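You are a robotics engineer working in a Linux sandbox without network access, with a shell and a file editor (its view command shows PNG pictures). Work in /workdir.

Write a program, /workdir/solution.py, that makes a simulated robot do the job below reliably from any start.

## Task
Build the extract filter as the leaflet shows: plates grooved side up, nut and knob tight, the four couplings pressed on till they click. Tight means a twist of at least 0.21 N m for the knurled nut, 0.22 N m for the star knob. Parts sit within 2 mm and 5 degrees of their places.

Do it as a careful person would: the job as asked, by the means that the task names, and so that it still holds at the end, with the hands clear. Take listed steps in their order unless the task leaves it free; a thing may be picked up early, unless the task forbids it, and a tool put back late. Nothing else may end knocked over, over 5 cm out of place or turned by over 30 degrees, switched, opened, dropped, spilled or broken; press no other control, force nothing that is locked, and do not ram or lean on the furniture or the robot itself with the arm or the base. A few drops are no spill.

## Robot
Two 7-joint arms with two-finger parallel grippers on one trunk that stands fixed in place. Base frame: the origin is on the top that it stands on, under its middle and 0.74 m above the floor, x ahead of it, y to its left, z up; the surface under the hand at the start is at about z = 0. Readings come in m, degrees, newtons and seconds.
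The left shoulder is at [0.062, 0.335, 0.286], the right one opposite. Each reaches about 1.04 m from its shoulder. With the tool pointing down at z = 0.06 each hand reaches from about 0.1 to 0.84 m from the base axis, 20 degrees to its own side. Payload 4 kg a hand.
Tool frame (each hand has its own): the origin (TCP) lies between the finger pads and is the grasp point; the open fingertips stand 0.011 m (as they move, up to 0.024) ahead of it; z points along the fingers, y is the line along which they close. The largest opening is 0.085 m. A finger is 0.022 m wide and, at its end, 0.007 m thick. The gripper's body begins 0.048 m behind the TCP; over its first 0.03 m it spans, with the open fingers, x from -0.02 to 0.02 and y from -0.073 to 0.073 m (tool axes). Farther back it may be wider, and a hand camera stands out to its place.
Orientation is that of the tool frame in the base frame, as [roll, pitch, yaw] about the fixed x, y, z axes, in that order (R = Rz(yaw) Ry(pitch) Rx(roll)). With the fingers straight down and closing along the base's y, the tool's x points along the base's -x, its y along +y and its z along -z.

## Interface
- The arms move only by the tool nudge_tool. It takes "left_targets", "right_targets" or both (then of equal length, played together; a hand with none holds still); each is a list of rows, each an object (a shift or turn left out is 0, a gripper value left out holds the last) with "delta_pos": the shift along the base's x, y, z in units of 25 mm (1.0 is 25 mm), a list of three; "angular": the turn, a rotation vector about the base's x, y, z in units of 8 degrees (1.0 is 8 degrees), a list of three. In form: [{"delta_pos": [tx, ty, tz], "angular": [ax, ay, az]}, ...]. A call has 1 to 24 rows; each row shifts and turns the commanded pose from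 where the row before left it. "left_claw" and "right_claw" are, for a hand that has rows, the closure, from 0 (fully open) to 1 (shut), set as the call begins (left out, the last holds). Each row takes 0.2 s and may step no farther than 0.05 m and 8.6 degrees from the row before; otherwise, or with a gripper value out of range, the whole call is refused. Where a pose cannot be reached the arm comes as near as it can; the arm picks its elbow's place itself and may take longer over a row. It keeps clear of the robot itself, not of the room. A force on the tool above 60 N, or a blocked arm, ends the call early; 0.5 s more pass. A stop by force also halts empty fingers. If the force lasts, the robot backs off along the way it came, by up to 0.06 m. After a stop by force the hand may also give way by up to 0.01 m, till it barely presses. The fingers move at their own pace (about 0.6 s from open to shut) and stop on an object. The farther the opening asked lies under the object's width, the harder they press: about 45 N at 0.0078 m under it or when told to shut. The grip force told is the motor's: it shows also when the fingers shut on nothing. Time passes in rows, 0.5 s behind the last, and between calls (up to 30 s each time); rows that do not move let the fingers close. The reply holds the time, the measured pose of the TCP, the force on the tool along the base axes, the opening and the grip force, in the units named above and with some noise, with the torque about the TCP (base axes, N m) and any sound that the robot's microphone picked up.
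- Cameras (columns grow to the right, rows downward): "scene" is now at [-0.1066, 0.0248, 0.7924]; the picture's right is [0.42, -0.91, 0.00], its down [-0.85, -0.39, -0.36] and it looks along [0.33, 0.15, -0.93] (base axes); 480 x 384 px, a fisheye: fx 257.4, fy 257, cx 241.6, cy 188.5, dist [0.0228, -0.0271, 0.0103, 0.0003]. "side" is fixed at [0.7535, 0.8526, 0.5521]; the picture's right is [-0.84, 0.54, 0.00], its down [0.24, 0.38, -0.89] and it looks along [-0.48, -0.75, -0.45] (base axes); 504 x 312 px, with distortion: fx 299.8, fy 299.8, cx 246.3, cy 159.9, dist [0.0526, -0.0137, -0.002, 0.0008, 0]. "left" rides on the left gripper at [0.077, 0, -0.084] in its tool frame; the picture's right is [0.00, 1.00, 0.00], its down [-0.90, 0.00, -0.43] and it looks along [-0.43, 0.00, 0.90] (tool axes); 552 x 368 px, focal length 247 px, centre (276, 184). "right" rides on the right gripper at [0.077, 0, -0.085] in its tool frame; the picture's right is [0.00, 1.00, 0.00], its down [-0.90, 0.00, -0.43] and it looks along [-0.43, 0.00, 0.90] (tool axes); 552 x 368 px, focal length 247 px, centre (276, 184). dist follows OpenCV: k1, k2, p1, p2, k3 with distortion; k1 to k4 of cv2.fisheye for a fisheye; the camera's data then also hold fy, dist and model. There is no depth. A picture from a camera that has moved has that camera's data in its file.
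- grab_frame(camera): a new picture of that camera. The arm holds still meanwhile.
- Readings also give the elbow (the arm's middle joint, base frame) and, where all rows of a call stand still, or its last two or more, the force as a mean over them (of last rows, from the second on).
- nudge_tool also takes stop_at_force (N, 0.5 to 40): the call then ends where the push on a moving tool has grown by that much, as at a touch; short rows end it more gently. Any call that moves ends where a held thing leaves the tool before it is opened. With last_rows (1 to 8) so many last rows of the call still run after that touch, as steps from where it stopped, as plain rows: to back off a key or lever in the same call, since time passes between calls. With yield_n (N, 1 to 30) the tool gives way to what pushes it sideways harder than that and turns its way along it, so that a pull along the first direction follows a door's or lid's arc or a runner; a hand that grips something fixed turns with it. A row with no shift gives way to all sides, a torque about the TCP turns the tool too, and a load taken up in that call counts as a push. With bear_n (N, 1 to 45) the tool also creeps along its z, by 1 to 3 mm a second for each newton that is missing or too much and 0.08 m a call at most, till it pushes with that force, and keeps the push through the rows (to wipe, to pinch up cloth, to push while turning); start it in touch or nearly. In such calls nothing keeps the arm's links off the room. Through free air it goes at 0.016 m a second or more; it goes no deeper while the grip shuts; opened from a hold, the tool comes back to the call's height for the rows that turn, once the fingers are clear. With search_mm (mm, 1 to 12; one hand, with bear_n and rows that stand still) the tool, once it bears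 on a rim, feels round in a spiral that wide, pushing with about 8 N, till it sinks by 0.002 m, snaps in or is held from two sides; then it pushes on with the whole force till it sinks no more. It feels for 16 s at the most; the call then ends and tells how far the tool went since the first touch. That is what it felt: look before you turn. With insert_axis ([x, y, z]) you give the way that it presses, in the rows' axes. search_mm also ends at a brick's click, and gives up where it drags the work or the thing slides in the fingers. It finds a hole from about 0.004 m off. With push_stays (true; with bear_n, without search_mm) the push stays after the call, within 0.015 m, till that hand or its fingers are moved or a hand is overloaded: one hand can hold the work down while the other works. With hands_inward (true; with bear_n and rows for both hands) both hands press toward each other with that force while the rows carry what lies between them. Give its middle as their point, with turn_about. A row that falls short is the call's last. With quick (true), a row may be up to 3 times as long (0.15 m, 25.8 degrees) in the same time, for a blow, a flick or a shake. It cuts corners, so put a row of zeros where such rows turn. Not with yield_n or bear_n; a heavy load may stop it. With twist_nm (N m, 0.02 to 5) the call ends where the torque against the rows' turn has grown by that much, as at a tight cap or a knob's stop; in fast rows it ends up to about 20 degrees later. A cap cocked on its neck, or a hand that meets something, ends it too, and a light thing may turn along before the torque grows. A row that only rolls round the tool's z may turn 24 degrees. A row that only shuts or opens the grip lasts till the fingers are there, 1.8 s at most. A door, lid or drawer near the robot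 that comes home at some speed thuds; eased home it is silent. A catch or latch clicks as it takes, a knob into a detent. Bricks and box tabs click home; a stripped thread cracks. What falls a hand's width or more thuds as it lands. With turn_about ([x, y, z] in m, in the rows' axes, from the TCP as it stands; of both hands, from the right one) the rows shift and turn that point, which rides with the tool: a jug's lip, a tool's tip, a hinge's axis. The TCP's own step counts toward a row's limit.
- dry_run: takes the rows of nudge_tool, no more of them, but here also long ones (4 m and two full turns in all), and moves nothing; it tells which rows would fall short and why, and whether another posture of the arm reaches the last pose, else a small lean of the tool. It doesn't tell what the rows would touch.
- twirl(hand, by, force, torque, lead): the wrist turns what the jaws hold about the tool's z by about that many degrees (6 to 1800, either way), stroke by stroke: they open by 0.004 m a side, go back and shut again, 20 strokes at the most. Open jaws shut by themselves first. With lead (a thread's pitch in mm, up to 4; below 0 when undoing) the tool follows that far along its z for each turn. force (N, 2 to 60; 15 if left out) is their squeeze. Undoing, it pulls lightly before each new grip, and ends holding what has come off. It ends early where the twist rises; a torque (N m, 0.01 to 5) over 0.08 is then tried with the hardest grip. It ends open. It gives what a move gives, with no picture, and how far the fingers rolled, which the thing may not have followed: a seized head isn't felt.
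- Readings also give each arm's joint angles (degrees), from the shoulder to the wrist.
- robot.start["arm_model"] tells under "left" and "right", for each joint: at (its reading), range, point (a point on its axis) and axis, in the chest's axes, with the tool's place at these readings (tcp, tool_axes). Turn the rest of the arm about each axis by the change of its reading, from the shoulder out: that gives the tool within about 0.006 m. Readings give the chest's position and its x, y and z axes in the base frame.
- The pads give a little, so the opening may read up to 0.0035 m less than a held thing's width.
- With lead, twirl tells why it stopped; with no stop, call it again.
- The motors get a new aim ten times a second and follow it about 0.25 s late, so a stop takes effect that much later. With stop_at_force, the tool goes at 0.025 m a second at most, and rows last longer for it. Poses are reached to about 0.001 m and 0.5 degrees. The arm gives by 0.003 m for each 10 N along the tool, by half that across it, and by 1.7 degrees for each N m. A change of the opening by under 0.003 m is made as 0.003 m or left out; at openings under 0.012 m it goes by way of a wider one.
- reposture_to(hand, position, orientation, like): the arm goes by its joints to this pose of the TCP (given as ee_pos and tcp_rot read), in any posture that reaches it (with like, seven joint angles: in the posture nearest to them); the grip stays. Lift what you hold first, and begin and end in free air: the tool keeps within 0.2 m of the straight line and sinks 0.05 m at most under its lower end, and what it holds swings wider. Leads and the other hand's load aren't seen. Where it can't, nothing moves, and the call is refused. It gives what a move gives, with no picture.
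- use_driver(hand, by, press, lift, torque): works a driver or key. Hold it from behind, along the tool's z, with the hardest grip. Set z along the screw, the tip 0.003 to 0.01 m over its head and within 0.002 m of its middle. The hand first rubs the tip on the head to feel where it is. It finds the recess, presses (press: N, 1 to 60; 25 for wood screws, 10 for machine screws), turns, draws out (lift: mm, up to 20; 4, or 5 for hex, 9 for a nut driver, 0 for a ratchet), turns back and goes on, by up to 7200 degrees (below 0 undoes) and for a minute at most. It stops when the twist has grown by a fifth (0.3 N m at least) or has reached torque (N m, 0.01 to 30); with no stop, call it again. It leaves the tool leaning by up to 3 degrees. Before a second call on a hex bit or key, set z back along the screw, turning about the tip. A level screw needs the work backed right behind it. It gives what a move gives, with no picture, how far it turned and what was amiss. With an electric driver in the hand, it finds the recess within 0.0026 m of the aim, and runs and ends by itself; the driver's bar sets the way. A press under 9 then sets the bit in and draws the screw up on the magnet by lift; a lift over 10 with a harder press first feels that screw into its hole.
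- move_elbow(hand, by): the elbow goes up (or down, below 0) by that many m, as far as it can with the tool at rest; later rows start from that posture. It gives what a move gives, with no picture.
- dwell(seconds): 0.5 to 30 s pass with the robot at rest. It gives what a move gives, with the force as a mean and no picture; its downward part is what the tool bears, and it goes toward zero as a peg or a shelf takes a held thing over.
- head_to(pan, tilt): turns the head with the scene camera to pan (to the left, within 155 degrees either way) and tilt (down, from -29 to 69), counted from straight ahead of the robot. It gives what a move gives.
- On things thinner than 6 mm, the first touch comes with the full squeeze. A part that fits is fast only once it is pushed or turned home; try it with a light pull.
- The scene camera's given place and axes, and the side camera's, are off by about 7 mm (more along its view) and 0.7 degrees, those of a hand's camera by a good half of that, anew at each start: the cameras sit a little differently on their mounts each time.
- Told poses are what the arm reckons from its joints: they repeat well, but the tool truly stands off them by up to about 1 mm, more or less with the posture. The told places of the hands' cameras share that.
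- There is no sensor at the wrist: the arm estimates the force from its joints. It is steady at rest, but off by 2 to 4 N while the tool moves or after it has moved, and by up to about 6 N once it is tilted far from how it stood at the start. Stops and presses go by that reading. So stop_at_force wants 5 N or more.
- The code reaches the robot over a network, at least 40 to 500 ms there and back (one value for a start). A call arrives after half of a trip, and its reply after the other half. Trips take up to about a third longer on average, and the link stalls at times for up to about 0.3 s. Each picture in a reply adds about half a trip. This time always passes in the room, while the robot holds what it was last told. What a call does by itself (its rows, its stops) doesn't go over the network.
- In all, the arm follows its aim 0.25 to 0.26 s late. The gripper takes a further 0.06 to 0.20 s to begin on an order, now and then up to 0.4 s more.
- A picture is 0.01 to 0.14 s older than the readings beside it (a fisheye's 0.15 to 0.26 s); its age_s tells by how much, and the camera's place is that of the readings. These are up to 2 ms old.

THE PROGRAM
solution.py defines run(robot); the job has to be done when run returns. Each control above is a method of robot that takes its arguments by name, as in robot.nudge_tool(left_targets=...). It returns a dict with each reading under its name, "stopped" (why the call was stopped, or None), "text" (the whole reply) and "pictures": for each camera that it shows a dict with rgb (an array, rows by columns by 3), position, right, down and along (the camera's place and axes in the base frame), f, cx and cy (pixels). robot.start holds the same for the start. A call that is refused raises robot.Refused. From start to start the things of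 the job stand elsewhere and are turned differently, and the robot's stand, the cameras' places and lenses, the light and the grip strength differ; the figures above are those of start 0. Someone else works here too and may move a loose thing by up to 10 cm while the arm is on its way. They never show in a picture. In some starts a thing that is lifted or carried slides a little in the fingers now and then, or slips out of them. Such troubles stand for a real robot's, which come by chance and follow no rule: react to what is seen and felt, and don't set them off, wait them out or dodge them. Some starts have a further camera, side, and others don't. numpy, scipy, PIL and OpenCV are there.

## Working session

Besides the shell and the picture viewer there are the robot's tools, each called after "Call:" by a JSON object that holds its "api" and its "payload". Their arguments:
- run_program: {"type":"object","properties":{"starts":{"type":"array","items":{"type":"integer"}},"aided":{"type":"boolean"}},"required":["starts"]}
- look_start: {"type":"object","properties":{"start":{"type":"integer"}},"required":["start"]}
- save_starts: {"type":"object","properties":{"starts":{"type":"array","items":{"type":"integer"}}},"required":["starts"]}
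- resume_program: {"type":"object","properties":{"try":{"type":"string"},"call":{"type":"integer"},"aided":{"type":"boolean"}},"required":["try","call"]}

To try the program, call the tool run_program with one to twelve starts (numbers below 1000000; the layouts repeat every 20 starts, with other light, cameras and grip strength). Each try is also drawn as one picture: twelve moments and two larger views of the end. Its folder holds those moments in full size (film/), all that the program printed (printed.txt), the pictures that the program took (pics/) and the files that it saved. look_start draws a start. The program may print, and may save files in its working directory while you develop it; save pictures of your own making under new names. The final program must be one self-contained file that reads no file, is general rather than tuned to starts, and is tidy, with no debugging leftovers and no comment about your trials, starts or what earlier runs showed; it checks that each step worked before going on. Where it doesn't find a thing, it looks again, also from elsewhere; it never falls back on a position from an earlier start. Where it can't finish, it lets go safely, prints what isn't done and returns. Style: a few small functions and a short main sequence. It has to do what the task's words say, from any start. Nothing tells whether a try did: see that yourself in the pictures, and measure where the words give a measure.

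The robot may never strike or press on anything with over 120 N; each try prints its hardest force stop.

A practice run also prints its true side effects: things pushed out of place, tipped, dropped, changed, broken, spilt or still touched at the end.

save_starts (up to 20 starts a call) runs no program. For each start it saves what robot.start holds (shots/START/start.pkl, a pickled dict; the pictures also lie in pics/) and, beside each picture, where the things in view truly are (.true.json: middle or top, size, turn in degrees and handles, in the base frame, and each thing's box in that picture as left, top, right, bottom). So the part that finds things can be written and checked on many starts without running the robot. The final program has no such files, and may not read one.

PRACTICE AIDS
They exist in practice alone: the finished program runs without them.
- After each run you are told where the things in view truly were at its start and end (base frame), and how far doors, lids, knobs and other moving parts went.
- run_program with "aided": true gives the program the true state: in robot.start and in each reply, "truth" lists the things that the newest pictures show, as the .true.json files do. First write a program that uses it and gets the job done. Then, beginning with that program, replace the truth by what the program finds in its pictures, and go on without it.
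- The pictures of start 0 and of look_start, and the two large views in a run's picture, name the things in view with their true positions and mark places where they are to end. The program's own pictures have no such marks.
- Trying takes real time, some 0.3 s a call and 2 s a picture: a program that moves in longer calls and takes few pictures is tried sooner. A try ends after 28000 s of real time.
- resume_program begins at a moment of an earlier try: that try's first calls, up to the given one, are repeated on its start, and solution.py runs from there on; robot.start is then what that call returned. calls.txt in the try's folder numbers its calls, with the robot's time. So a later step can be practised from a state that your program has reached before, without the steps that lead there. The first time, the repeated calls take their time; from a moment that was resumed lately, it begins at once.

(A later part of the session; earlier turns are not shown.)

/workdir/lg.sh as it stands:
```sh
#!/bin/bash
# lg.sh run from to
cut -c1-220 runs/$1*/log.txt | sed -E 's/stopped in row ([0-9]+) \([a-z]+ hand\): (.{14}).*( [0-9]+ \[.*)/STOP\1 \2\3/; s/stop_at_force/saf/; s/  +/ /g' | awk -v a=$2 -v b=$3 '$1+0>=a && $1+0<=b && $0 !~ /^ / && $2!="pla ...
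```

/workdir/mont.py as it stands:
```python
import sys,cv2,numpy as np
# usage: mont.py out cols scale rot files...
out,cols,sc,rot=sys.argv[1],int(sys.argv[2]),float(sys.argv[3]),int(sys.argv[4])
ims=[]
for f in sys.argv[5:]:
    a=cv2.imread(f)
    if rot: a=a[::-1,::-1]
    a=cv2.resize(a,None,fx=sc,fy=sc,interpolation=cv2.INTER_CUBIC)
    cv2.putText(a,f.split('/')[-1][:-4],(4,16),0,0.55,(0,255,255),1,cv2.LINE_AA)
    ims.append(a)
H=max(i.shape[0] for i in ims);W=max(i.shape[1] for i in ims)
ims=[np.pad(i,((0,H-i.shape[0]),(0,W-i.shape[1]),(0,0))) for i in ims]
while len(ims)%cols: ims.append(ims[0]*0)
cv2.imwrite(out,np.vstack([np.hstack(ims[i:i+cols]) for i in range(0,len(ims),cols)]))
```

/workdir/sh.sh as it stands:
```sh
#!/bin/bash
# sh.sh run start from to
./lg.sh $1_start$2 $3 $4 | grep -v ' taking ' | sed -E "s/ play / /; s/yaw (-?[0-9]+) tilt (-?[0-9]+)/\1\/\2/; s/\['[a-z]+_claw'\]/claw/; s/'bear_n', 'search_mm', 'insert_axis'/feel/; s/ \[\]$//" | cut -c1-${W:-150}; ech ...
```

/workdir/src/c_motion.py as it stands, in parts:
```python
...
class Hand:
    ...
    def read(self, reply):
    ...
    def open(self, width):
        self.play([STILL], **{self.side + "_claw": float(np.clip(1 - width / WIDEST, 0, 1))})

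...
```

Call:
{"api": "run_program", "payload": {"starts": [30,32,34,35,36,38,24,33,23,28]}}

```text
start 30: the program ran to its end; ended at 2448 s after 862 calls; force stops 0; side effects: none; picture: runs/025_start30/film.png
truly, at the start (base frame, m): outlet plate middle [0.147, 0.141, 0.005], turned -35.0 degrees; filter pad middle [0.235, 0.513, 0.019], turned -90.0 degrees; inlet plate middle [0.096, -0.094, 0.005], turned -170.0 degrees; filter pad middle [0.235, 0.425, 0.019], turned -90.0 degrees; outlet plate middle [0.411, -0.106, 0.005], turned 95.0 degrees; filter pad middle [0.235, 0.337, 0.019], turned -90.0 degrees; inlet plate middle [0.383, -0.013, 0.005], turned -71.0 degrees; filter pad middle [0.315, 0.469, 0.019], turned -90.0 degrees; outlet plate middle [0.161, -0.233, 0.005], turned 9.0 degrees; filter pad middle [0.315, 0.381, 0.019], turned -90.0 degrees; pressure disc middle [0.42, -0.269, 0.005], turned 54.0 degrees; filter bell middle [0.182, 0.036, 0.068], turned 112.0 degrees; sealing washer middle [0.287, -0.124, 0.004], turned -98.0 degrees; knurled nut middle [0.387, 0.079, 0.007], turned -20.0 degrees; star knob middle [0.231, -0.094, 0.013], turned -5.0 degrees; inlet tail middle [0.456, 0.574, 0.011], turned -127.0 degrees
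truly, at the end (base frame, m): outlet plate middle [0.29, 0.109, 0.069], turned -77.0 degrees; filter pad middle [0.29, 0.11, 0.075], turned 15.0 degrees; inlet plate middle [0.291, 0.11, 0.055], turned -111.0 degrees; filter pad middle [0.291, 0.11, 0.089], turned -60.0 degrees; outlet plate middle [0.29, 0.11, 0.041], turned 75.0 degrees; filter pad middle [0.29, 0.11, 0.048], turned -75.0 degrees; inlet plate middle [0.29, 0.11, 0.082], turned -140.0 degrees; filter pad middle [0.365, 0.479, 0.008], turned -115.0 degrees; outlet plate middle [0.291, 0.109, 0.096], turned 28.0 degrees; filter pad middle [0.29, 0.11, 0.062], turned 165.0 degrees; pressure disc middle [0.29, 0.11, 0.106], turned -68.0 degrees; filter bell middle [0.29, 0.111, 0.096], turned 103.0 degrees; sealing washer middle [0.29, 0.11, 0.167], turned -67.0 degrees; knurled nut middle [0.29, 0.11, 0.123], turned 104.0 degrees; star knob middle [0.29, 0.11, 0.184], turned 177.0 degrees; inlet tail middle [0.29, 0.235, 0.057], turned 99.0 degrees
262 Setback: the filter pad is not in the fingers
344 Setback: the filter pad is not in the fingers
383 Setback: the filter pad is not in the fingers
423 Setback: the filter pad is not in the fingers
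463 Setback: the filter pad is not in the fingers
505 Setback: the filter pad is not in the fingers
537 Setback: the filter pad is not in the fingers
537 SKIPPED filter pad
643 Setback: the star knob is not where it was

start 32: the program ran to its end; ended at 2108 s after 881 calls; force stops 0; side effects: none; picture: runs/025_start32/film.png
truly, at the start (base frame, m): outlet plate middle [0.438, -0.584, 0.005], turned -130.0 degrees; filter pad middle [0.197, 0.312, 0.019], turned -94.0 degrees; inlet plate middle [0.176, -0.375, 0.005], turned -89.0 degrees; filter pad middle [0.191, 0.224, 0.019], turned -94.0 degrees; outlet plate middle [0.023, -0.195, 0.005], turned -52.0 degrees; filter pad middle [0.186, 0.136, 0.019], turned -94.0 degrees; inlet plate middle [0.403, -0.136, 0.005], turned 154.0 degrees; filter pad middle [0.274, 0.263, 0.019], turned -94.0 degrees; outlet plate middle [0.328, -0.497, 0.005], turned -96.0 degrees; filter pad middle [0.268, 0.175, 0.019], turned -94.0 degrees; pressure disc middle [0.326, -0.274, 0.005], turned 12.0 degrees; filter bell middle [0.411, -0.4, 0.068], turned -15.0 degrees; sealing washer middle [0.507, -0.347, 0.004], turned 15.0 degrees; knurled nut middle [0.133, -0.492, 0.007], turned -162.0 degrees; star knob middle [0.538, -0.541, 0.013], turned 38.0 degrees; inlet tail middle [0.412, -0.043, 0.011], turned -101.0 degrees
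truly, at the end (base frame, m): outlet plate middle [0.29, -0.09, 0.041], turned -70.0 degrees; filter pad middle [0.133, 0.166, 0.007], turned -111.0 degrees; inlet plate middle [0.29, -0.09, 0.082], turned -111.0 degrees; filter pad middle [0.29, -0.089, 0.075], turned 34.0 degrees; outlet plate middle [0.29, -0.09, 0.069], turned -42.0 degrees; filter pad middle [0.29, -0.09, 0.048], turned 29.0 degrees; inlet plate middle [0.29, -0.09, 0.055], turned 103.0 degrees; filter pad middle [0.29, -0.09, 0.089], turned 46.0 degrees; outlet plate middle [0.291, -0.09, 0.096], turned -169.0 degrees; filter pad middle [0.29, -0.09, 0.062], turned 36.0 degrees; pressure disc middle [0.29, -0.09, 0.106], turned -124.0 degrees; filter bell middle [0.291, -0.09, 0.096], turned -111.0 degrees; knurled nut middle [0.29, -0.09, 0.123], turned 141.0 degrees; star knob middle [0.29, -0.09, 0.184], turned 2.0 degrees; inlet tail middle [0.29, 0.035, 0.056], turned 110.0 degrees; pressure gauge middle [0.29, -0.015, 0.053], turned -117.0 degrees
299 Setback: the right hand did not reach its place
313 Setback: the right arm found no way to its place
394 Setback: the filter pad is not in the fingers
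426 Setback: the filter pad is not in the fingers
466 Setback: the filter pad is not in the fingers
499 Setback: the filter pad is not in the fingers
534 Setback: the filter pad is not in the fingers
566 Setback: the filter pad is not in the fingers
566 SKIPPED filter pad

start 34: the program ran to its end; ended at 1896 s after 739 calls; force stops 0; side effects: none; picture: runs/025_start34/film.png
truly, at the start (base frame, m): outlet plate middle [0.331, -0.047, 0.005], turned 150.0 degrees; filter pad middle [0.167, 0.371, 0.019], turned -87.0 degrees; inlet plate middle [0.188, -0.468, 0.005], turned -152.0 degrees; filter pad middle [0.171, 0.283, 0.019], turned -87.0 degrees; outlet plate middle [0.066, -0.205, 0.005], turned 159.0 degrees; filter pad middle [0.176, 0.195, 0.019], turned -87.0 degrees; inlet plate middle [0.352, -0.324, 0.005], turned -19.0 degrees; filter pad middle [0.249, 0.331, 0.019], turned -87.0 degrees; outlet plate middle [0.26, -0.328, 0.005], turned -121.0 degrees; filter pad middle [0.254, 0.243, 0.019], turned -87.0 degrees; pressure disc middle [0.302, -0.432, 0.005], turned -97.0 degrees; filter bell middle [0.246, -0.227, 0.068], turned 79.0 degrees; knurled nut middle [0.236, -0.564, 0.007], turned 0.0 degrees; star knob middle [0.351, -0.519, 0.013], turned -83.0 degrees; inlet tail middle [0.171, -0.093, 0.011], turned -132.0 degrees; pressure gauge middle [0.464, 0.343, 0.021], turned 135.0 degrees
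truly, at the end (base frame, m): outlet plate middle [0.241, -0.04, 0.041], turned 112.0 degrees; filter pad middle [0.24, -0.04, 0.104], turned -66.0 degrees; inlet plate middle [0.24, -0.04, 0.083], turned 138.0 degrees; filter pad middle [0.24, -0.04, 0.09], turned -79.0 degrees; outlet plate middle [0.24, -0.041, 0.097], turned 141.0 degrees; filter pad middle [0.24, -0.04, 0.062], turned -86.0 degrees; inlet plate middle [0.241, -0.04, 0.055], turned -78.0 degrees; filter pad middle [0.24, -0.04, 0.048], turned 167.0 degrees; outlet plate middle [0.24, -0.04, 0.069], turned -12.0 degrees; filter pad middle [0.24, -0.04, 0.076], turned -79.0 degrees; pressure disc middle [0.24, -0.039, 0.111], turned -148.0 degrees; filter bell middle [0.241, -0.04, 0.096], turned -71.0 degrees; knurled nut middle [0.24, -0.04, 0.123], turned 110.0 degrees; star knob middle [0.24, -0.04, 0.184], turned 104.0 degrees; inlet tail middle [0.24, 0.085, 0.056], turned 55.0 degrees; pressure gauge middle [0.24, 0.035, 0.053], turned 95.0 degrees
196 Setback: the right arm found no way to its place
470 Setback: the sealing washer is not in the fingers
501 Setback: the sealing washer is not in the fingers

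start 35: the program ran to its end; ended at 1757 s after 634 calls; force stops 0; side effects: none; picture: runs/025_start35/film.png
truly, at the start (base frame, m): outlet plate middle [0.222, -0.502, 0.005], turned -160.0 degrees; filter pad middle [0.33, 0.325, 0.019], turned -106.0 degrees; inlet plate middle [0.276, -0.322, 0.005], turned -170.0 degrees; filter pad middle [0.306, 0.24, 0.019], turned -106.0 degrees; outlet plate middle [0.57, -0.399, 0.005], turned 56.0 degrees; filter pad middle [0.281, 0.156, 0.019], turned -106.0 degrees; inlet plate middle [0.47, -0.531, 0.005], turned 76.0 degrees; filter pad middle [0.395, 0.26, 0.019], turned -106.0 degrees; outlet plate middle [0.131, -0.192, 0.005], turned 8.0 degrees; filter pad middle [0.37, 0.176, 0.019], turned -106.0 degrees; pressure disc middle [0.41, -0.423, 0.005], turned -63.0 degrees; filter bell middle [0.39, -0.291, 0.068], turned -115.0 degrees; sealing washer middle [0.192, -0.299, 0.004], turned -41.0 degrees; knurled nut middle [0.274, -0.406, 0.007], turned 108.0 degrees; star knob middle [0.255, -0.591, 0.013], turned -172.0 degrees; inlet tail middle [0.356, -0.097, 0.011], turned -64.0 degrees
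truly, at the end (base frame, m): outlet plate middle [0.291, -0.09, 0.097], turned -30.0 degrees; filter pad middle [0.29, -0.089, 0.048], turned 155.0 degrees; inlet plate middle [0.29, -0.091, 0.083], turned -90.0 degrees; filter pad middle [0.29, -0.09, 0.09], turned -106.0 degrees; outlet plate middle [0.29, -0.09, 0.069], turned 145.0 degrees; filter pad middle [0.29, -0.09, 0.062], turned -115.0 degrees; inlet plate middle [0.29, -0.09, 0.055], turned 7.0 degrees; filter pad middle [0.29, -0.09, 0.104], turned -75.0 degrees; outlet plate middle [0.291, -0.09, 0.041], turned 19.0 degrees; filter pad middle [0.29, -0.09, 0.076], turned -76.0 degrees; pressure disc middle [0.289, -0.09, 0.111], turned 56.0 degrees; filter bell middle [0.29, -0.089, 0.096], turned 163.0 degrees; sealing washer middle [0.29, -0.09, 0.167], turned -11.0 degrees; knurled nut middle [0.29, -0.09, 0.123], turned 87.0 degrees; star knob middle [0.29, -0.09, 0.184], turned 142.0 degrees; inlet tail middle [0.29, 0.035, 0.056], turned 134.0 degrees

start 36: the program ran to its end; ended at 1543 s after 597 calls; force stops 0; side effects: none; picture: runs/025_start36/film.png
truly, at the start (base frame, m): outlet plate middle [0.112, 0.127, 0.005], turned 3.0 degrees; filter pad middle [0.222, 0.544, 0.019], turned -103.0 degrees; inlet plate middle [0.263, -0.213, 0.005], turned -23.0 degrees; filter pad middle [0.203, 0.458, 0.019], turned -103.0 degrees; outlet plate middle [0.611, -0.2, 0.005], turned -82.0 degrees; filter pad middle [0.184, 0.372, 0.019], turned -103.0 degrees; inlet plate middle [0.42, -0.395, 0.005], turned 143.0 degrees; filter pad middle [0.291, 0.483, 0.019], turned -103.0 degrees; outlet plate middle [0.503, -0.169, 0.005], turned 84.0 degrees; filter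 pad middle [0.271, 0.398, 0.019], turned -103.0 degrees; pressure disc middle [0.405, -0.277, 0.005], turned 178.0 degrees; filter bell middle [0.406, 0.082, 0.068], turned -12.0 degrees; sealing washer middle [0.256, -0.375, 0.004], turned 90.0 degrees; knurled nut middle [0.212, -0.066, 0.007], turned -72.0 degrees; star knob middle [0.37, -0.162, 0.013], turned 36.0 degrees; inlet tail middle [0.218, 0.179, 0.011], turned -14.0 degrees
truly, at the end (base frame, m): outlet plate middle [0.29, 0.109, 0.097], turned -95.0 degrees; filter pad middle [0.29, 0.11, 0.076], turned -145.0 degrees; inlet plate middle [0.289, 0.11, 0.055], turned -153.0 degrees; filter pad middle [0.29, 0.11, 0.09], turned -3.0 degrees; outlet plate middle [0.29, 0.11, 0.069], turned -22.0 degrees; filter pad middle [0.29, 0.11, 0.104], turned -108.0 degrees; inlet plate middle [0.29, 0.11, 0.083], turned 3.0 degrees; filter pad middle [0.29, 0.11, 0.062], turned -123.0 degrees; outlet plate middle [0.29, 0.11, 0.041], turned 103.0 degrees; filter pad middle [0.29, 0.11, 0.048], turned 18.0 degrees; pressure disc middle [0.291, 0.11, 0.111], turned -6.0 degrees; filter bell middle [0.29, 0.11, 0.096], turned -33.0 degrees; knurled nut middle [0.29, 0.11, 0.123], turned -78.0 degrees; star knob middle [0.29, 0.11, 0.184], turned -44.0 degrees; inlet tail middle [0.29, 0.235, 0.057], turned 84.0 degrees; pressure gauge middle [0.29, 0.185, 0.053], turned 177.0 degrees

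start 38: the program ran to its end; ended at 2224 s after 882 calls; force stops 0; side effects: none; picture: runs/025_start38/film.png
truly, at the start (base frame, m): outlet plate middle [0.219, -0.318, 0.005], turned 148.0 degrees; inlet plate middle [0.154, 0.057, 0.005], turned 68.0 degrees; filter pad middle [0.182, 0.405, 0.019], turned -94.0 degrees; outlet plate middle [0.028, -0.222, 0.005], turned -125.0 degrees; filter pad middle [0.175, 0.317, 0.019], turned -94.0 degrees; inlet plate middle [0.251, -0.152, 0.005], turned -179.0 degrees; filter pad middle [0.265, 0.443, 0.019], turned -94.0 degrees; outlet plate middle [0.117, -0.141, 0.005], turned 81.0 degrees; filter pad middle [0.258, 0.355, 0.019], turned -94.0 degrees; pressure disc middle [0.412, -0.264, 0.005], turned 172.0 degrees; filter bell middle [0.349, -0.033, 0.068], turned -9.0 degrees; sealing washer middle [0.473, -0.218, 0.004], turned -5.0 degrees; knurled nut middle [0.098, -0.441, 0.007], turned 154.0 degrees; star knob middle [0.324, -0.281, 0.013], turned -142.0 degrees; inlet tail middle [0.371, 0.448, 0.011], turned 39.0 degrees; pressure gauge middle [0.487, 0.415, 0.021], turned 149.0 degrees
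truly, at the end (base frame, m): outlet plate middle [0.24, 0.06, 0.069], turned 50.0 degrees; inlet plate middle [0.24, 0.061, 0.083], turned 65.0 degrees; filter pad middle [0.24, 0.06, 0.104], turned -34.0 degrees; outlet plate middle [0.24, 0.06, 0.097], turned 164.0 degrees; filter pad middle [0.24, 0.06, 0.09], turned -65.0 degrees; inlet plate middle [0.239, 0.06, 0.055], turned -97.0 degrees; filter pad middle [0.24, 0.061, 0.076], turned -115.0 degrees; outlet plate middle [0.24, 0.06, 0.041], turned -18.0 degrees; filter pad middle [0.24, 0.06, 0.062], turned 167.0 degrees; pressure disc middle [0.241, 0.06, 0.111], turned 33.0 degrees; filter bell middle [0.24, 0.06, 0.096], turned 98.0 degrees; knurled nut middle [0.24, 0.06, 0.123], turned 148.0 degrees; star knob middle [0.24, 0.06, 0.184], turned 144.0 degrees; inlet tail middle [0.24, 0.186, 0.056], turned 78.0 degrees; pressure gauge middle [0.24, 0.135, 0.053], turned 98.0 degrees; drain cap middle [0.24, -0.015, 0.044], turned 102.0 degrees
256 Setback: the orange plate is not in the fingers
283 Setback: no orange plate is to be seen
301 Setback: no orange plate is to be seen
327 Setback: no orange plate is to be seen
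348 Setback: no orange plate is to be seen
377 Setback: no orange plate is to be seen
377 SKIPPED orange plate
492 Setback: the right hand did not reach its place
528 Setback: the knurled nut is not in the fingers
637 Setback: the sealing washer has moved

start 24: the program ran to its end; ended at 1766 s after 645 calls; force stops 0; side effects: none; picture: runs/025_start24/film.png
truly, at the start (base frame, m): outlet plate middle [0.201, 0.095, 0.005], turned -82.0 degrees; filter pad middle [0.309, 0.559, 0.019], turned -97.0 degrees; inlet plate middle [0.39, 0.065, 0.005], turned -127.0 degrees; filter pad middle [0.299, 0.471, 0.019], turned -97.0 degrees; outlet plate middle [0.117, 0.039, 0.005], turned 75.0 degrees; filter pad middle [0.289, 0.384, 0.019], turned -97.0 degrees; inlet plate middle [0.294, -0.085, 0.005], turned -85.0 degrees; filter pad middle [0.383, 0.506, 0.019], turned -97.0 degrees; outlet plate middle [0.391, -0.073, 0.005], turned -8.0 degrees; filter pad middle [0.373, 0.419, 0.019], turned -97.0 degrees; pressure disc middle [0.078, -0.164, 0.005], turned -136.0 degrees; filter bell middle [0.574, -0.292, 0.068], turned 62.0 degrees; sealing washer middle [0.365, -0.424, 0.004], turned 130.0 degrees; knurled nut middle [0.39, -0.182, 0.007], turned 117.0 degrees; star knob middle [0.461, -0.219, 0.013], turned 92.0 degrees; inlet tail middle [0.12, 0.245, 0.011], turned 177.0 degrees
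truly, at the end (base frame, m): outlet plate middle [0.29, 0.11, 0.097], turned -33.0 degrees; filter pad middle [0.29, 0.109, 0.062], turned 52.0 degrees; inlet plate middle [0.29, 0.11, 0.055], turned -78.0 degrees; filter pad middle [0.29, 0.109, 0.076], turned -118.0 degrees; outlet plate middle [0.291, 0.11, 0.069], turned 55.0 degrees; filter pad middle [0.29, 0.109, 0.09], turned -65.0 degrees; inlet plate middle [0.29, 0.109, 0.083], turned -25.0 degrees; filter pad middle [0.29, 0.11, 0.048], turned 57.0 degrees; outlet plate middle [0.29, 0.109, 0.041], turned 12.0 degrees; filter pad middle [0.29, 0.11, 0.104], turned -148.0 degrees; pressure disc middle [0.29, 0.11, 0.111], turned 114.0 degrees; filter bell middle [0.29, 0.11, 0.096], turned -94.0 degrees; knurled nut middle [0.29, 0.11, 0.123], turned -106.0 degrees; star knob middle [0.29, 0.11, 0.184], turned 96.0 degrees; inlet tail middle [0.29, 0.235, 0.056], turned 84.0 degrees; pressure gauge middle [0.29, 0.185, 0.053], turned 35.0 degrees

start 33: the program ran to its end; ended at 1986 s after 714 calls; force stops 0; side effects: none; picture: runs/025_start33/film.png
truly, at the start (base frame, m): outlet plate middle [0.094, 0.076, 0.005], turned -36.0 degrees; filter pad middle [0.202, 0.604, 0.019], turned -88.0 degrees; inlet plate middle [0.263, -0.286, 0.005], turned 142.0 degrees; filter pad middle [0.205, 0.517, 0.019], turned -88.0 degrees; outlet plate middle [0.131, -0.051, 0.005], turned -27.0 degrees; filter pad middle [0.208, 0.429, 0.019], turned -88.0 degrees; inlet plate middle [0.232, -0.062, 0.005], turned 13.0 degrees; filter pad middle [0.284, 0.563, 0.019], turned -88.0 degrees; outlet plate middle [0.354, -0.161, 0.005], turned -47.0 degrees; filter pad middle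 [0.287, 0.475, 0.019], turned -88.0 degrees; pressure disc middle [0.183, -0.149, 0.005], turned 2.0 degrees; filter bell middle [0.351, -0.036, 0.068], turned -124.0 degrees; sealing washer middle [0.388, 0.057, 0.004], turned -65.0 degrees; knurled nut middle [0.54, -0.126, 0.007], turned 12.0 degrees; star knob middle [0.472, -0.231, 0.013], turned 81.0 degrees; inlet tail middle [0.272, 0.345, 0.011], turned -83.0 degrees
truly, at the end (base frame, m): outlet plate middle [0.241, 0.16, 0.041], turned -66.0 degrees; filter pad middle [0.24, 0.16, 0.076], turned 161.0 degrees; inlet plate middle [0.24, 0.16, 0.083], turned 1.0 degrees; filter pad middle [0.24, 0.16, 0.104], turned -127.0 degrees; outlet plate middle [0.241, 0.16, 0.069], turned 72.0 degrees; filter pad middle [0.24, 0.16, 0.048], turned -48.0 degrees; inlet plate middle [0.24, 0.16, 0.055], turned 63.0 degrees; filter pad middle [0.24, 0.16, 0.062], turned 70.0 degrees; outlet plate middle [0.24, 0.159, 0.097], turned -28.0 degrees; filter pad middle [0.24, 0.16, 0.09], turned 23.0 degrees; pressure disc middle [0.24, 0.16, 0.111], turned -97.0 degrees; filter bell middle [0.24, 0.161, 0.096], turned -124.0 degrees; sealing washer middle [0.24, 0.159, 0.167], turned 75.0 degrees; knurled nut middle [0.24, 0.16, 0.123], turned 163.0 degrees; star knob middle [0.24, 0.16, 0.184], turned 89.0 degrees; inlet tail middle [0.24, 0.285, 0.056], turned 100.0 degrees
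169 Setback: the right hand did not reach its place
322 Setback: the hand did not get down to the green plate
359 Setback: the hand did not get down to the green plate

start 23: the program ran to its end; ended at 1841 s after 716 calls; force stops 0; side effects: df seal on the floor; picture: runs/025_start23/film.png
truly, at the start (base frame, m): outlet plate middle [0.121, 0.217, 0.005], turned -8.0 degrees; filter pad middle [0.202, 0.556, 0.019], turned -93.0 degrees; inlet plate middle [0.118, 0.078, 0.005], turned -163.0 degrees; filter pad middle [0.196, 0.468, 0.019], turned -93.0 degrees; outlet plate middle [0.19, -0.318, 0.005], turned 42.0 degrees; filter pad middle [0.191, 0.38, 0.019], turned -93.0 degrees; inlet plate middle [0.009, -0.094, 0.005], turned -82.0 degrees; filter pad middle [0.279, 0.507, 0.019], turned -93.0 degrees; outlet plate middle [0.376, -0.004, 0.005], turned 70.0 degrees; filter pad middle [0.273, 0.419, 0.019], turned -93.0 degrees; pressure disc middle [0.273, -0.216, 0.005], turned -128.0 degrees; filter bell middle [0.333, -0.313, 0.068], turned 92.0 degrees; sealing washer middle [0.301, -0.059, 0.004], turned 64.0 degrees; knurled nut middle [0.343, 0.118, 0.007], turned 2.0 degrees; star knob middle [0.227, -0.084, 0.013], turned 34.0 degrees; inlet tail middle [0.016, 0.447, 0.011], turned -51.0 degrees
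truly, at the end (base frame, m): outlet plate middle [0.24, 0.16, 0.097], turned -148.0 degrees; filter pad middle [0.24, 0.16, 0.09], turned -139.0 degrees; inlet plate middle [0.239, 0.16, 0.055], turned -115.0 degrees; filter pad middle [0.24, 0.16, 0.104], turned -44.0 degrees; outlet plate middle [0.24, 0.16, 0.069], turned -80.0 degrees; filter pad middle [0.24, 0.16, 0.048], turned -63.0 degrees; inlet plate middle [0.24, 0.16, 0.083], turned -142.0 degrees; filter pad middle [0.24, 0.16, 0.076], turned -175.0 degrees; outlet plate middle [0.24, 0.16, 0.041], turned -53.0 degrees; filter pad middle [0.239, 0.16, 0.062], turned -49.0 degrees; pressure disc middle [0.24, 0.16, 0.111], turned 93.0 degrees; filter bell middle [0.24, 0.16, 0.096], turned 152.0 degrees; sealing washer middle [0.195, 3.555, -0.73], turned 69.0 degrees; knurled nut middle [0.24, 0.16, 0.123], turned 79.0 degrees; star knob middle [0.24, 0.16, 0.183], turned 127.0 degrees; inlet tail middle [0.24, 0.285, 0.056], turned 55.0 degrees
409 Setback: the sealing washer is not in the fingers
437 Setback: no sealing washer is to be seen
455 Setback: no sealing washer is to be seen
482 Setback: no sealing washer is to be seen
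505 Setback: no sealing washer is to be seen
534 Setback: no sealing washer is to be seen
534 SKIPPED sealing washer

start 28: the program ran to its end; ended at 1779 s after 674 calls; force stops 0; side effects: none; picture: runs/025_start28/film.png
truly, at the start (base frame, m): outlet plate middle [0.454, -0.5, 0.005], turned -71.0 degrees; filter pad middle [0.221, 0.439, 0.019], turned -88.0 degrees; inlet plate middle [0.163, -0.265, 0.005], turned -151.0 degrees; filter pad middle [0.224, 0.351, 0.019], turned -88.0 degrees; outlet plate middle [0.2, -0.007, 0.005], turned 89.0 degrees; filter pad middle [0.227, 0.263, 0.019], turned -88.0 degrees; inlet plate middle [0.346, -0.482, 0.005], turned -59.0 degrees; filter pad middle [0.302, 0.398, 0.019], turned -88.0 degrees; outlet plate middle [0.357, -0.281, 0.005], turned -46.0 degrees; filter pad middle [0.306, 0.31, 0.019], turned -88.0 degrees; pressure disc middle [0.5, -0.372, 0.005], turned 119.0 degrees; filter bell middle [0.406, 0.015, 0.068], turned -179.0 degrees; sealing washer middle [0.318, -0.369, 0.004], turned 175.0 degrees; knurled nut middle [0.242, -0.306, 0.007], turned -173.0 degrees; star knob middle [0.234, -0.409, 0.013], turned 136.0 degrees; inlet tail middle [0.158, 0.07, 0.011], turned -152.0 degrees
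truly, at the end (base frame, m): outlet plate middle [0.29, 0.01, 0.041], turned -12.0 degrees; filter pad middle [0.29, 0.011, 0.104], turned 92.0 degrees; inlet plate middle [0.289, 0.01, 0.083], turned 88.0 degrees; filter pad middle [0.29, 0.01, 0.076], turned 73.0 degrees; outlet plate middle [0.29, 0.01, 0.097], turned -32.0 degrees; filter pad middle [0.29, 0.01, 0.048], turned 50.0 degrees; inlet plate middle [0.29, 0.01, 0.055], turned -39.0 degrees; filter pad middle [0.29, 0.011, 0.09], turned 93.0 degrees; outlet plate middle [0.289, 0.01, 0.069], turned 154.0 degrees; filter pad middle [0.29, 0.01, 0.062], turned 78.0 degrees; pressure disc middle [0.291, 0.01, 0.111], turned 146.0 degrees; filter bell middle [0.29, 0.01, 0.096], turned -17.0 degrees; knurled nut middle [0.29, 0.01, 0.123], turned 131.0 degrees; star knob middle [0.29, 0.01, 0.184], turned 64.0 degrees; inlet tail middle [0.29, 0.135, 0.056], turned 56.0 degrees; pressure gauge middle [0.29, 0.085, 0.053], turned 155.0 degrees
```

```bash
cd /workdir && cat > slip.py <<'E'
import sys,re,glob
for d in sorted(glob.glob('runs/%s_start*'%sys.argv[1])):
    L=open(d+'/log.txt').read().split('\n'); T={int(l.split()[0]):float(l.split()[1]) for l in open(d+'/calls.txt') if l[0].isdigit()}
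    for i,l in enumerate(L):
        if 'not in the fingers' in l:
            n=int(l.split()[0]); j=max(k for k in range(i) if '_claw' in L[k]); out=[]
            for m in L[j:i]:
                g=re.match(r'(\d+) play (\w) ([\d.]+) \[(.*?)\] yaw (-?\d+) tilt (-?\d+).*op ([\d.]+) ([\d.]+)',m)
                if g: out.append('%s t%.0f z%.3f %s/%s op%.1f f%.0f'%(g[1],float(g[3]),float(g[4].split()[2]),g[5],g[6],1000*float(g[7]),float(g[8])))
            print(d[-7:],l.split('the ')[1][:12],n,'t%.0f'%T[n],'|',' | '.join(out[:1]+out[1:][-2:]))
E
python3 slip.py 025 | cut -c1-190; sed -n '/def check_grip/,/^$/p' src/c_motion.py | head -3
```

```text
start23 sealing wash 409 t1072 | 409 t1062 z0.028 49/29 op22.9 f0
start30 filter pad i 262 t654 | 260 t650 z0.034 -209/50 op57.9 f44 | 261 t652 z0.074 -210/49 op57.9 f44
start30 filter pad i 344 t841 | 344 t841 z0.034 -209/50 op47.7 f0
start30 filter pad i 383 t937 | 383 t937 z0.035 -49/50 op48.3 f0
start30 filter pad i 423 t1037 | 423 t1037 z0.032 79/59 op48.3 f0
start30 filter pad i 463 t1141 | 463 t1141 z0.033 -209/59 op48.3 f0
start30 filter pad i 505 t1247 | 505 t1247 z0.034 80/50 op48.3 f0
start30 filter pad i 537 t1328 | 537 t1328 z0.035 -59/50 op48.3 f0
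start32 filter pad i 394 t822 | 392 t806 z0.034 -20/50 op56.0 f48 | 393 t807 z0.074 -20/49 op56.0 f48
start32 filter pad i 426 t881 | 426 t870 z0.034 -10/49 op48.4 f1
start32 filter pad i 466 t961 | 466 t949 z0.034 -39/49 op48.1 f0
start32 filter pad i 499 t1027 | 499 t1014 z0.035 0/49 op48.1 f1
start32 filter pad i 534 t1091 | 534 t1080 z0.034 -40/49 op48.1 f0
start32 filter pad i 566 t1155 | 566 t1145 z0.032 -79/59 op48.1 f0
start34 sealing wash 470 t1178 | 469 t1167 z0.028 39/29 op19.8 f44
start34 sealing wash 501 t1242 | 500 t1232 z0.028 10/29 op18.6 f44
start38 orange plate 256 t555 | 240 t514 z0.023 -249/49 op56.1 f44 | 254 t548 z0.144 19/50 op56.1 f42 | 255 t550 z0.107 19/50 op56.1 f42
start38 knurled nut  528 t1109 | 526 t1106 z0.027 -169/-40 op30.4 f36 | 527 t1107 z0.068 -169/-40 op30.4 f36
    def check_grip(self):
        if self.load and (abs(self.opening - self.load.kind.width) > 0.006 or "left the tool" in str(self.reply["stopped"])):
            name, self.load = self.load.kind.name, None
```

```bash
cd /workdir && W=125 ./sh.sh 025 23 403 409; W=125 ./sh.sh 025 34 469 470;  W=125 ./sh.sh 025 38 253 256; for a in "30 262" "32 394" "34 470" "34 501" "38 256" "38 528"; do set -- $a; awk -v n=$2 '$1>=n-2 && $1<=n {printf "%s %s; ", $1,$2}' runs/025_start$1/calls.txt; grep -A12 -E '^[0-9]+ gather' runs/025_start$1/log.txt | awk -v n=$2 '/gather/{on=($1>n && !d); if(on) d=1} on' | grep -E 'pad|washer|nut|orange' | grep -v -e taking -e fit | tr -s ' ' | tr '\n' ' ' | cut -c1-200; echo; done; python3 mont.py tmp/m.png 3 0.66 0 runs/025_start23/fit_404.jpg runs/025_start23/fit_408.jpg $(ls runs/025_start30/fit_34*.jpg | head -1) 2>&1 | tail -1; ls runs/025_start23/fit_40*
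```

```text
403 l 1054.4 [ 0.3037 -0.0571 0.0969] 50/30 F [0.0, 1.1, 1.3] op 0.0335 0.1 8
404 l 1055.3 [ 0.305 -0.0561 0.0988] 50/30 F [-0.6, 1.9, 0.2] op 0.0335 0.1 1 ['saf']
404 travel [ 20.2 40.2 -25.8 106.9 -23. 37.7 108. ] [ 38. 37. 0. 107. -44. 46. 126.]
405 fit take sealing washer [ 0.3016 -0.059 0. ] shift mm [-1.3 -0.3 0. ] match 1.00
406 l 1058.0 [ 0.3029 -0.0567 0.0583] 49/29 F [2.1, -0.3, 0.5] op 0.0335 0.0 1 ['saf']
407 l 1059.9 [ 0.3033 -0.057 0.0276] 49/29 F [1.9, 0.5, -0.4] op 0.0335 0.0 1 ['saf']
408 fit is_there sealing washer [ 0.3014 -0.0593 -0.0001] shift mm [-0.2 -0.3 -0.1] match 1.00
409 l 1062.0 [ 0.3034 -0.057 0.0277] 49/29 F [2.1, 0.5, -0.1] op 0.0229 0.0 STOP1 the held thing 1 claw
409 !!! Setback: the sealing washer is not in the fingers

469 l 1167.0 [ 0.1755 -0.2268 0.028 ] 39/29 F [-1.2, 0.5, 2.4] op 0.0198 43.5 1 claw
470 !!! Setback: the sealing washer is not in the fingers

253 l 545.7 [0.2488 0.0626 0.1503] 19/50 F [-5.4, -1.9, 0.5] op 0.0561 42.1 foot [0.2409 0.0597 0.1273] 2 ['saf']
254 l 547.8 [0.2489 0.0622 0.1445] 19/50 F [-5.5, -0.7, 2.5] op 0.0561 41.8 foot [0.2409 0.0594 0.1215] 7 ['saf']
255 l 550.4 [0.249 0.0626 0.107 ] 19/50 F [-2.6, -0.5, 0.2] op 0.0561 41.8 foot [0.241 0.0597 0.084 ] STOP1 the force on t 1 
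256 !!! Setback: the orange plate is not in the fingers

260 650.0; 261 652.0; 262 654.1;  filter pad [0.2343 0.425 0.017 ] 0 1.00   knurled nut [0.3865 0.0776 0. ] 0 1.00   sealing washer [ 0.2871 -0.1246 0. ] 0 1.00   filter pad [0.3478 0.4707 0.017 ] 0 1.00 

392 815.0; 393 820.3; 394 822.3;  sealing washer [ 0.5072 -0.3466 -0. ] 0 1.00   knurled nut [ 0.1332 -0.4921 0. ] 0 1.00   filter pad [0.1513 0.1772 0.017 ] 0 1.00 

468 1168.0; 469 1171.9; 470 1177.5;  sealing washer [ 0.1737 -0.2281 0. ] 0 1.00 

499 1233.0; 500 1236.9; 501 1242.3;  sealing washer [ 0.1733 -0.2303 -0. ] 0 1.00 

254 547.8; 255 550.4; 256 555.0;  sealing washer [ 0.474 -0.2193 0. ] 0 1.00   filter pad [0.1763 0.3177 0.017 ] 0 1.00   filter pad [0.1832 0.4056 0.017 ] 0 1.00   knurled nut [ 0.0971 -0.4407 0. ] 0 1.00  

526 1105.9; 527 1106.7; 528 1108.9;  sealing washer [ 0.4743 -0.2192 0. ] 0 1.00   knurled nut [ 0.0592 -0.4426 0. ] 0 1.00 


runs/025_start23/fit_405.jpg
runs/025_start23/fit_408.jpg
```

```bash
cd /workdir && python3 - <<'E'
import re,glob
for d in sorted(glob.glob('runs/02[125]_start*')):
    L=open(d+'/log.txt').read().split('\n'); out=[]
    for i,l in enumerate(L):
        if 'is_there sealing' in l and i+2<len(L) and '_claw' in L[i+1]:
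            s=''
            for m in L[i+1:i+3]:
                g=re.match(r'(\d+) play (\w) ([\d.]+) \[(.*?)\] yaw (-?\d+) tilt (-?\d+).*op ([\d.]+) ([\d.]+)',m)
                s+=(' %s z%.1f t%s'%(g[2],1000*float(g[4].split()[2]),g[6]) if g and not s else '')+(' %.1f/%.0f'%(1000*float(g[7]),float(g[8])) if g else ' LOST')
            out.append(s)
    print(d[5:8]+d[14:].rjust(3),';'.join(out),end=' |')
E
echo; grep -h '^409 ' runs/025_start23/log.txt | cut -c100-400; ls runs/025_start34/fit_46* runs/025_start23/film | tr '\n' ' '; python3 mont.py tmp/m.png 2 1 0 runs/025_start23/fit_408.jpg runs/025_start34/fit_468.jpg
```

```text
021  0  |021  1  |021  2  |021  3  |021  4  |021  5  |021  6  |021  7  |021  8  |021  9  |022 24  r z27.6 t39 20.9/1 20.9/1 |022 27  l z28.6 t-29 21.2/5 21.2/5; l z27.9 t30 21.2/4 21.2/4 |022 30  l z28.4 t29 21.3/5 21.3/5 |022 31  l z28.0 t30 20.9/4 20.9/3 |022 32  r z28.8 t30 20.9/4 20.9/3 |022 33  r z28.2 t29 21.2/5 21.2/4 |022 34  l z28.0 t29 21.3/6 21.3/7 |022 35  l z28.1 t29 21.3/4 21.3/4 |022 36  |022 37  r z27.9 t30 21.3/6 21.3/6 |022 38  r z28.4 t29 20.9/4 20.9/4 |022 39  r z28.3 t30 21.2/6 21.2/5 |025 23  l z27.7 t29 22.9/0 LOST |025 24  r z25.9 t50 21.2/5 21.2/5 |025 28  l z28.0 t30 20.9/2 20.9/1 |025 30  l z28.1 t30 20.7/1 20.7/2 |025 32  r z28.3 t29 21.2/2 21.2/2 |025 33  r z28.3 t30 21.2/5 21.2/5 |025 34  l z28.0 t29 19.8/44 LOST; l z27.9 t29 18.6/44 LOST; l z27.9 t30 21.3/3 21.3/2 |025 35  l z28.2 t29 20.7/1 20.7/1 |025 36  l z28.9 t30 20.7/4 20.7/3 |025 38  r z28.8 t29 21.1/3 21.1/2 |
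d in row 1 (left hand): the held thing left the tool;   1 ['left_claw']

runs/025_start34/fit_465.jpg runs/025_start34/fit_468.jpg  runs/025_start23/film: 00_0s.png 01_56s.png 02_95s.png 03_159s.png 04_251s.png 05_394s.png 06_551s.png 07_754s.png 08_1024s.png 09_1265s.png 10_1524s.png 11_1841s.png 
```

View /workdir/tmp/m.png

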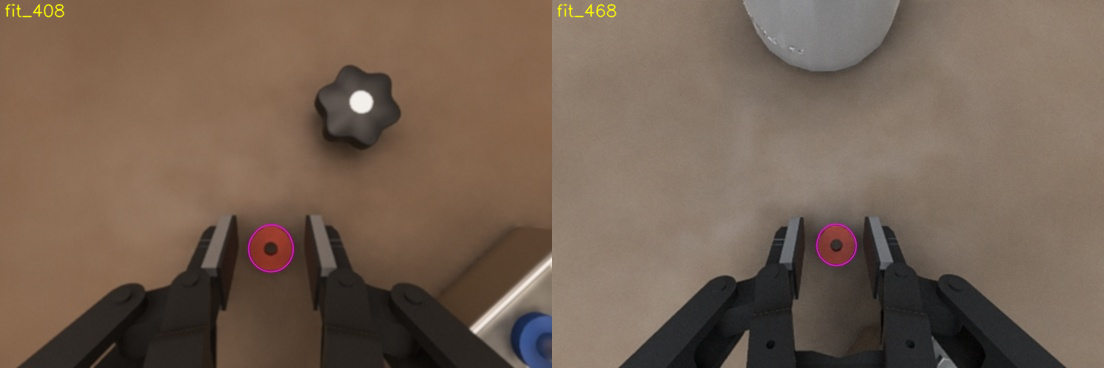

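```bash
cd /workdir; python3 slip.py 021 | cut -c1-170; python3 slip.py 022 | cut -c1-170; for a in "2 487" "6 718" "2 360" "6 412"; do set -- $a; grep -A1 -E '!!!' runs/021_start$1/log.txt | grep '!!!' | awk -v n=$2 '$1>n && $1<n+70' | cut -c1-60 | tr '\n' ';'; echo; done; grep -h -E '^(262|394) ' runs/025_start30/calls.txt runs/025_start32/calls.txt; W=125 ./sh.sh 025 30 263 264;  W=125 ./sh.sh 025 32 395 395; W=125 ./sh.sh 025 38 529 529
```

```text
_start2 filter pad i 360 t726 | 
_start2 filter pad i 412 t822 | 
_start6 star knob is 487 t1089 | 
_start6 star knob is 718 t1552 | 
start30 red tail is  479 t1480 | 475 t1465 z0.026 -127/50 op21.9 f48 | 476 t1466 z0.066 -127/50 op21.9 f48 | 477 t1468 z0.125 -127/50 op21.9 f48
start38 drain cap is 723 t1644 | 685 t1576 z0.034 39/-40 op21.6 f40 | 720 t1609 z0.073 -268/-38 op21.6 f40 | 722 t1610 z0.073 -268/-38 op21.6 f40
start38 blue tail is 804 t1806 | 802 t1772 z0.029 -82/-40 op22.0 f38 | 803 t1773 z0.068 -82/-40 op19.6 f2
517 !!! Setback: no filter pad is to be seen;543 !!! Setback: no filter pad is to be seen;

412 !!! Setback: the filter pad is not in the fingers;

262 654.1 s nudge_tool
394 968.8 s nudge_tool
262 541.6 s nudge_tool
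394 822.3 s nudge_tool
263 l 658.4 [0.3689 0.4709 0.1776] -218/50 F [1.8, 0.7, -0.6] op 0.0477 0.1 2 ['saf']
264 l 662.7 [0.3366 0.5544 0.3965] -269/12 F [-1.0, -2.1, -1.6] op 0.0477 0.1 16

395 l 811.2 [0.3398 0.559 0.4002] 89/11 F [-1.3, 1.2, 1.9] op 0.0853 0.0 1 claw

529 l 1109.8 [0.3399 0.5604 0.3994] -269/12 F [-1.2, -0.3, 0.1] op 0.0851 0.0 1 claw
```

```bash
cd /workdir && f(){ W=170 ./sh.sh 025 $1 $2 $3 | sed -E 's/F \[[^]]*\] op [0-9.]+ [0-9.]+ //; s/foot \[[^]]*\] //; s/ [0-9]+\.[0-9] \[/ [/' | grep -v -e '^$' -e '!!!'; echo; }; f 32 296 299; f 32 309 313;  f 34 192 196; f 38 489 492; f 33 166 169; f 33 317 322;  f 33 358 359; grep -h ' taking ' runs/025_start33/log.txt | awk '$1>300 && $1<392' | tr -s ' ' | cut -c1-90
```

```text
296 r [ 0.2803 -0.102 0.331 ] 77/14 2
298 r [ 0.2815 -0.1014 0.3278] 78/15 6
298 reposture r [ 0.2815 -0.1014 0.3278] 78/15 [ 175.1 -30.2 95.8 92.8 -152.6 -99.6 -2.6]
299 r [ 0.2824 -0.1018 0.3274] 79/15 6 ['saf']

309 r [ 0.5711 -0.262 0.3303] -102/25 18
310 r [0.5699 0.0505 0.328 ] -152/90 20
311 r [0.5697 0.0506 0.3284] -152/90 19
312 r [0.5698 0.0504 0.3306] -152/90 1

192 r [ 0.2564 -0.3356 0.0232] -110/50 1 claw
193 r [ 0.2564 -0.3357 0.0636] -110/50 1
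194 r [ 0.32 -0.3485 0.0959] -81/34 STOP14 the arm was bl 14
195 r [ 0.3197 -0.3468 0.33 ] -81/35 6

489 r [ 0.1272 -0.4231 0.1212] 20/47 22
490 r [ 0.1108 -0.4329 0.1009] 28/49 3
491 r [ 0.111 -0.4329 0.1009] 28/49 1
492 r [ 0.111 -0.4329 0.1009] 28/49 1 ['saf']

166 r [ 0.3452 -0.1598 0.1418] -200/50 5
168 r [ 0.3461 -0.1585 0.14 ] -200/50 4
168 reposture r [ 0.3461 -0.1585 0.14 ] -200/50 [ 67.6 31. -10.7 140.4 77.5 57. -169.9]
169 r [ 0.347 -0.1584 0.1001] -200/50 2 ['saf']

317 r [ 0.3454 -0.1587 0.1401] -200/50 5
319 r [ 0.3463 -0.1576 0.1405] -199/50 4
319 reposture r [ 0.3463 -0.1576 0.1405] -199/50 [ 60. 32.5 -20.9 140.2 78.4 62.6 -171.6]
320 r [ 0.3471 -0.158 0.096 ] -200/49 2 ['saf']
320 travel [ 105.1 46. 41.9 142.5 82.9 21. -175.3] [ 76. 41. -0. 142. 86. 50. 177.]
321 fit take green plate [ 0.3531 -0.1602 0. ] shift mm [-1.1 0.5 0. ] match 1.00
322 r [ 0.3471 -0.1584 0.0949] -199/49 1 ['saf']

358 fit take green plate [ 0.3531 -0.1604 0. ] shift mm [-0.7 0.3 0. ] match 1.00
359 r [ 0.3462 -0.1579 0.0972] -200/49 1 ['saf']

308 taking 8.9 right green plate [ 0.3542 -0.1607 0. ] yaw -200 tilt 49
350 taking 7.0 right green plate [ 0.3538 -0.1607 0. ] yaw -200 tilt 49
```

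```bash
cd /workdir && f(){ W=170 ./sh.sh 025 $1 $2 $3 | sed -E 's/F \[[^]]*\] op [0-9.]+ [0-9.]+ //; s/foot \[[^]]*\] //; s/ [0-9]+\.[0-9] \[/ [/' | grep -v -e '^$' -e '!!!' -e fit; echo; }; f 32 283 295 | grep -v claw; grep -h -E ' (taking|placing) ' runs/025_start32/log.txt | awk '$1>280 && $1<296' | tr -s ' ' | cut -c1-90 | tail -3; f 34 186 188; grep -h -E '^(193|194) ' runs/025_start34/log.txt | grep -E 'placing|taking|STOP|stopped' | tr -s ' ' | cut -c1-200 | tail -2; grep -m1 take_stock runs/025_start34/log.txt; grep -h -E ' taking ' runs/025_start38/log.txt | awk '$1>480 && $1<492' | tr -s ' ' | cut -c1-90
```

```text
284 r [ 0.321 -0.4996 0.093 ] -159/50 5
284 reposture r [ 0.321 -0.4996 0.093 ] -159/50 [ 53.3 -65.1 116.9 144.6 -131.4 -6.4 -128.6]
284 travel [ 53.3 -65.1 116.9 144.6 -131.4 -6.4 -128.6] [ -81. 41. -0. 143. -82. 49. -175.]
286 r [ 0.3205 -0.4996 0.052 ] -159/49 1 ['saf']
287 r [ 0.3212 -0.499 0.022 ] -159/50 1 ['saf']
290 r [ 0.3217 -0.499 0.0627] -160/50 1
291 r [ 0.5115 -0.4172 0.2051] -31/-32 23
293 r [ 0.2785 -0.1012 0.2548] 77/14 27
294 r [ 0.2799 -0.1023 0.2553] 77/13 10
295 r [ 0.2796 -0.1018 0.2551] 77/14 6

290 placing right 10.3 yaw -250 tilt 49
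186 r [ 0.2568 -0.3349 0.0951] -110/50 5
186 reposture r [ 0.2568 -0.3349 0.0951] -110/50 [-109.7 86.5 -85.6 141.3 -128.1 -48.7 -124.7]
187 r [ 0.2589 -0.3354 0.0931] -110/49 1 ['saf']
187 travel [-109.3 86.4 -85.2 141.2 -127.6 -48.3 -124.9] [ -63. 41. -0. 143. -49. 48. -177.]

193 placing right 9.6 yaw -9 tilt 49
194 play r 421.3 [ 0.32 -0.3485 0.0959] yaw -81 tilt 34 F [1.2, 3.0, -0.1] op 0.0566 59.0 foot [ 0.3317 -0.3443 0.0745] stopped in row 14 (right hand): the arm was blocked (upper a 14 []
23 take_stock rod [ 0.2375 -0.0426  0.    ] edge -0.614 leaflet [ 0.5167 -0.1183  1.      0.    ]
485 taking -50.5 right knurled nut [ 0.097 -0.4407 0. ] yaw -140 tilt 0
485 taking 4.7 right knurled nut [ 0.097 -0.4407 0. ] yaw 30 tilt 49
```

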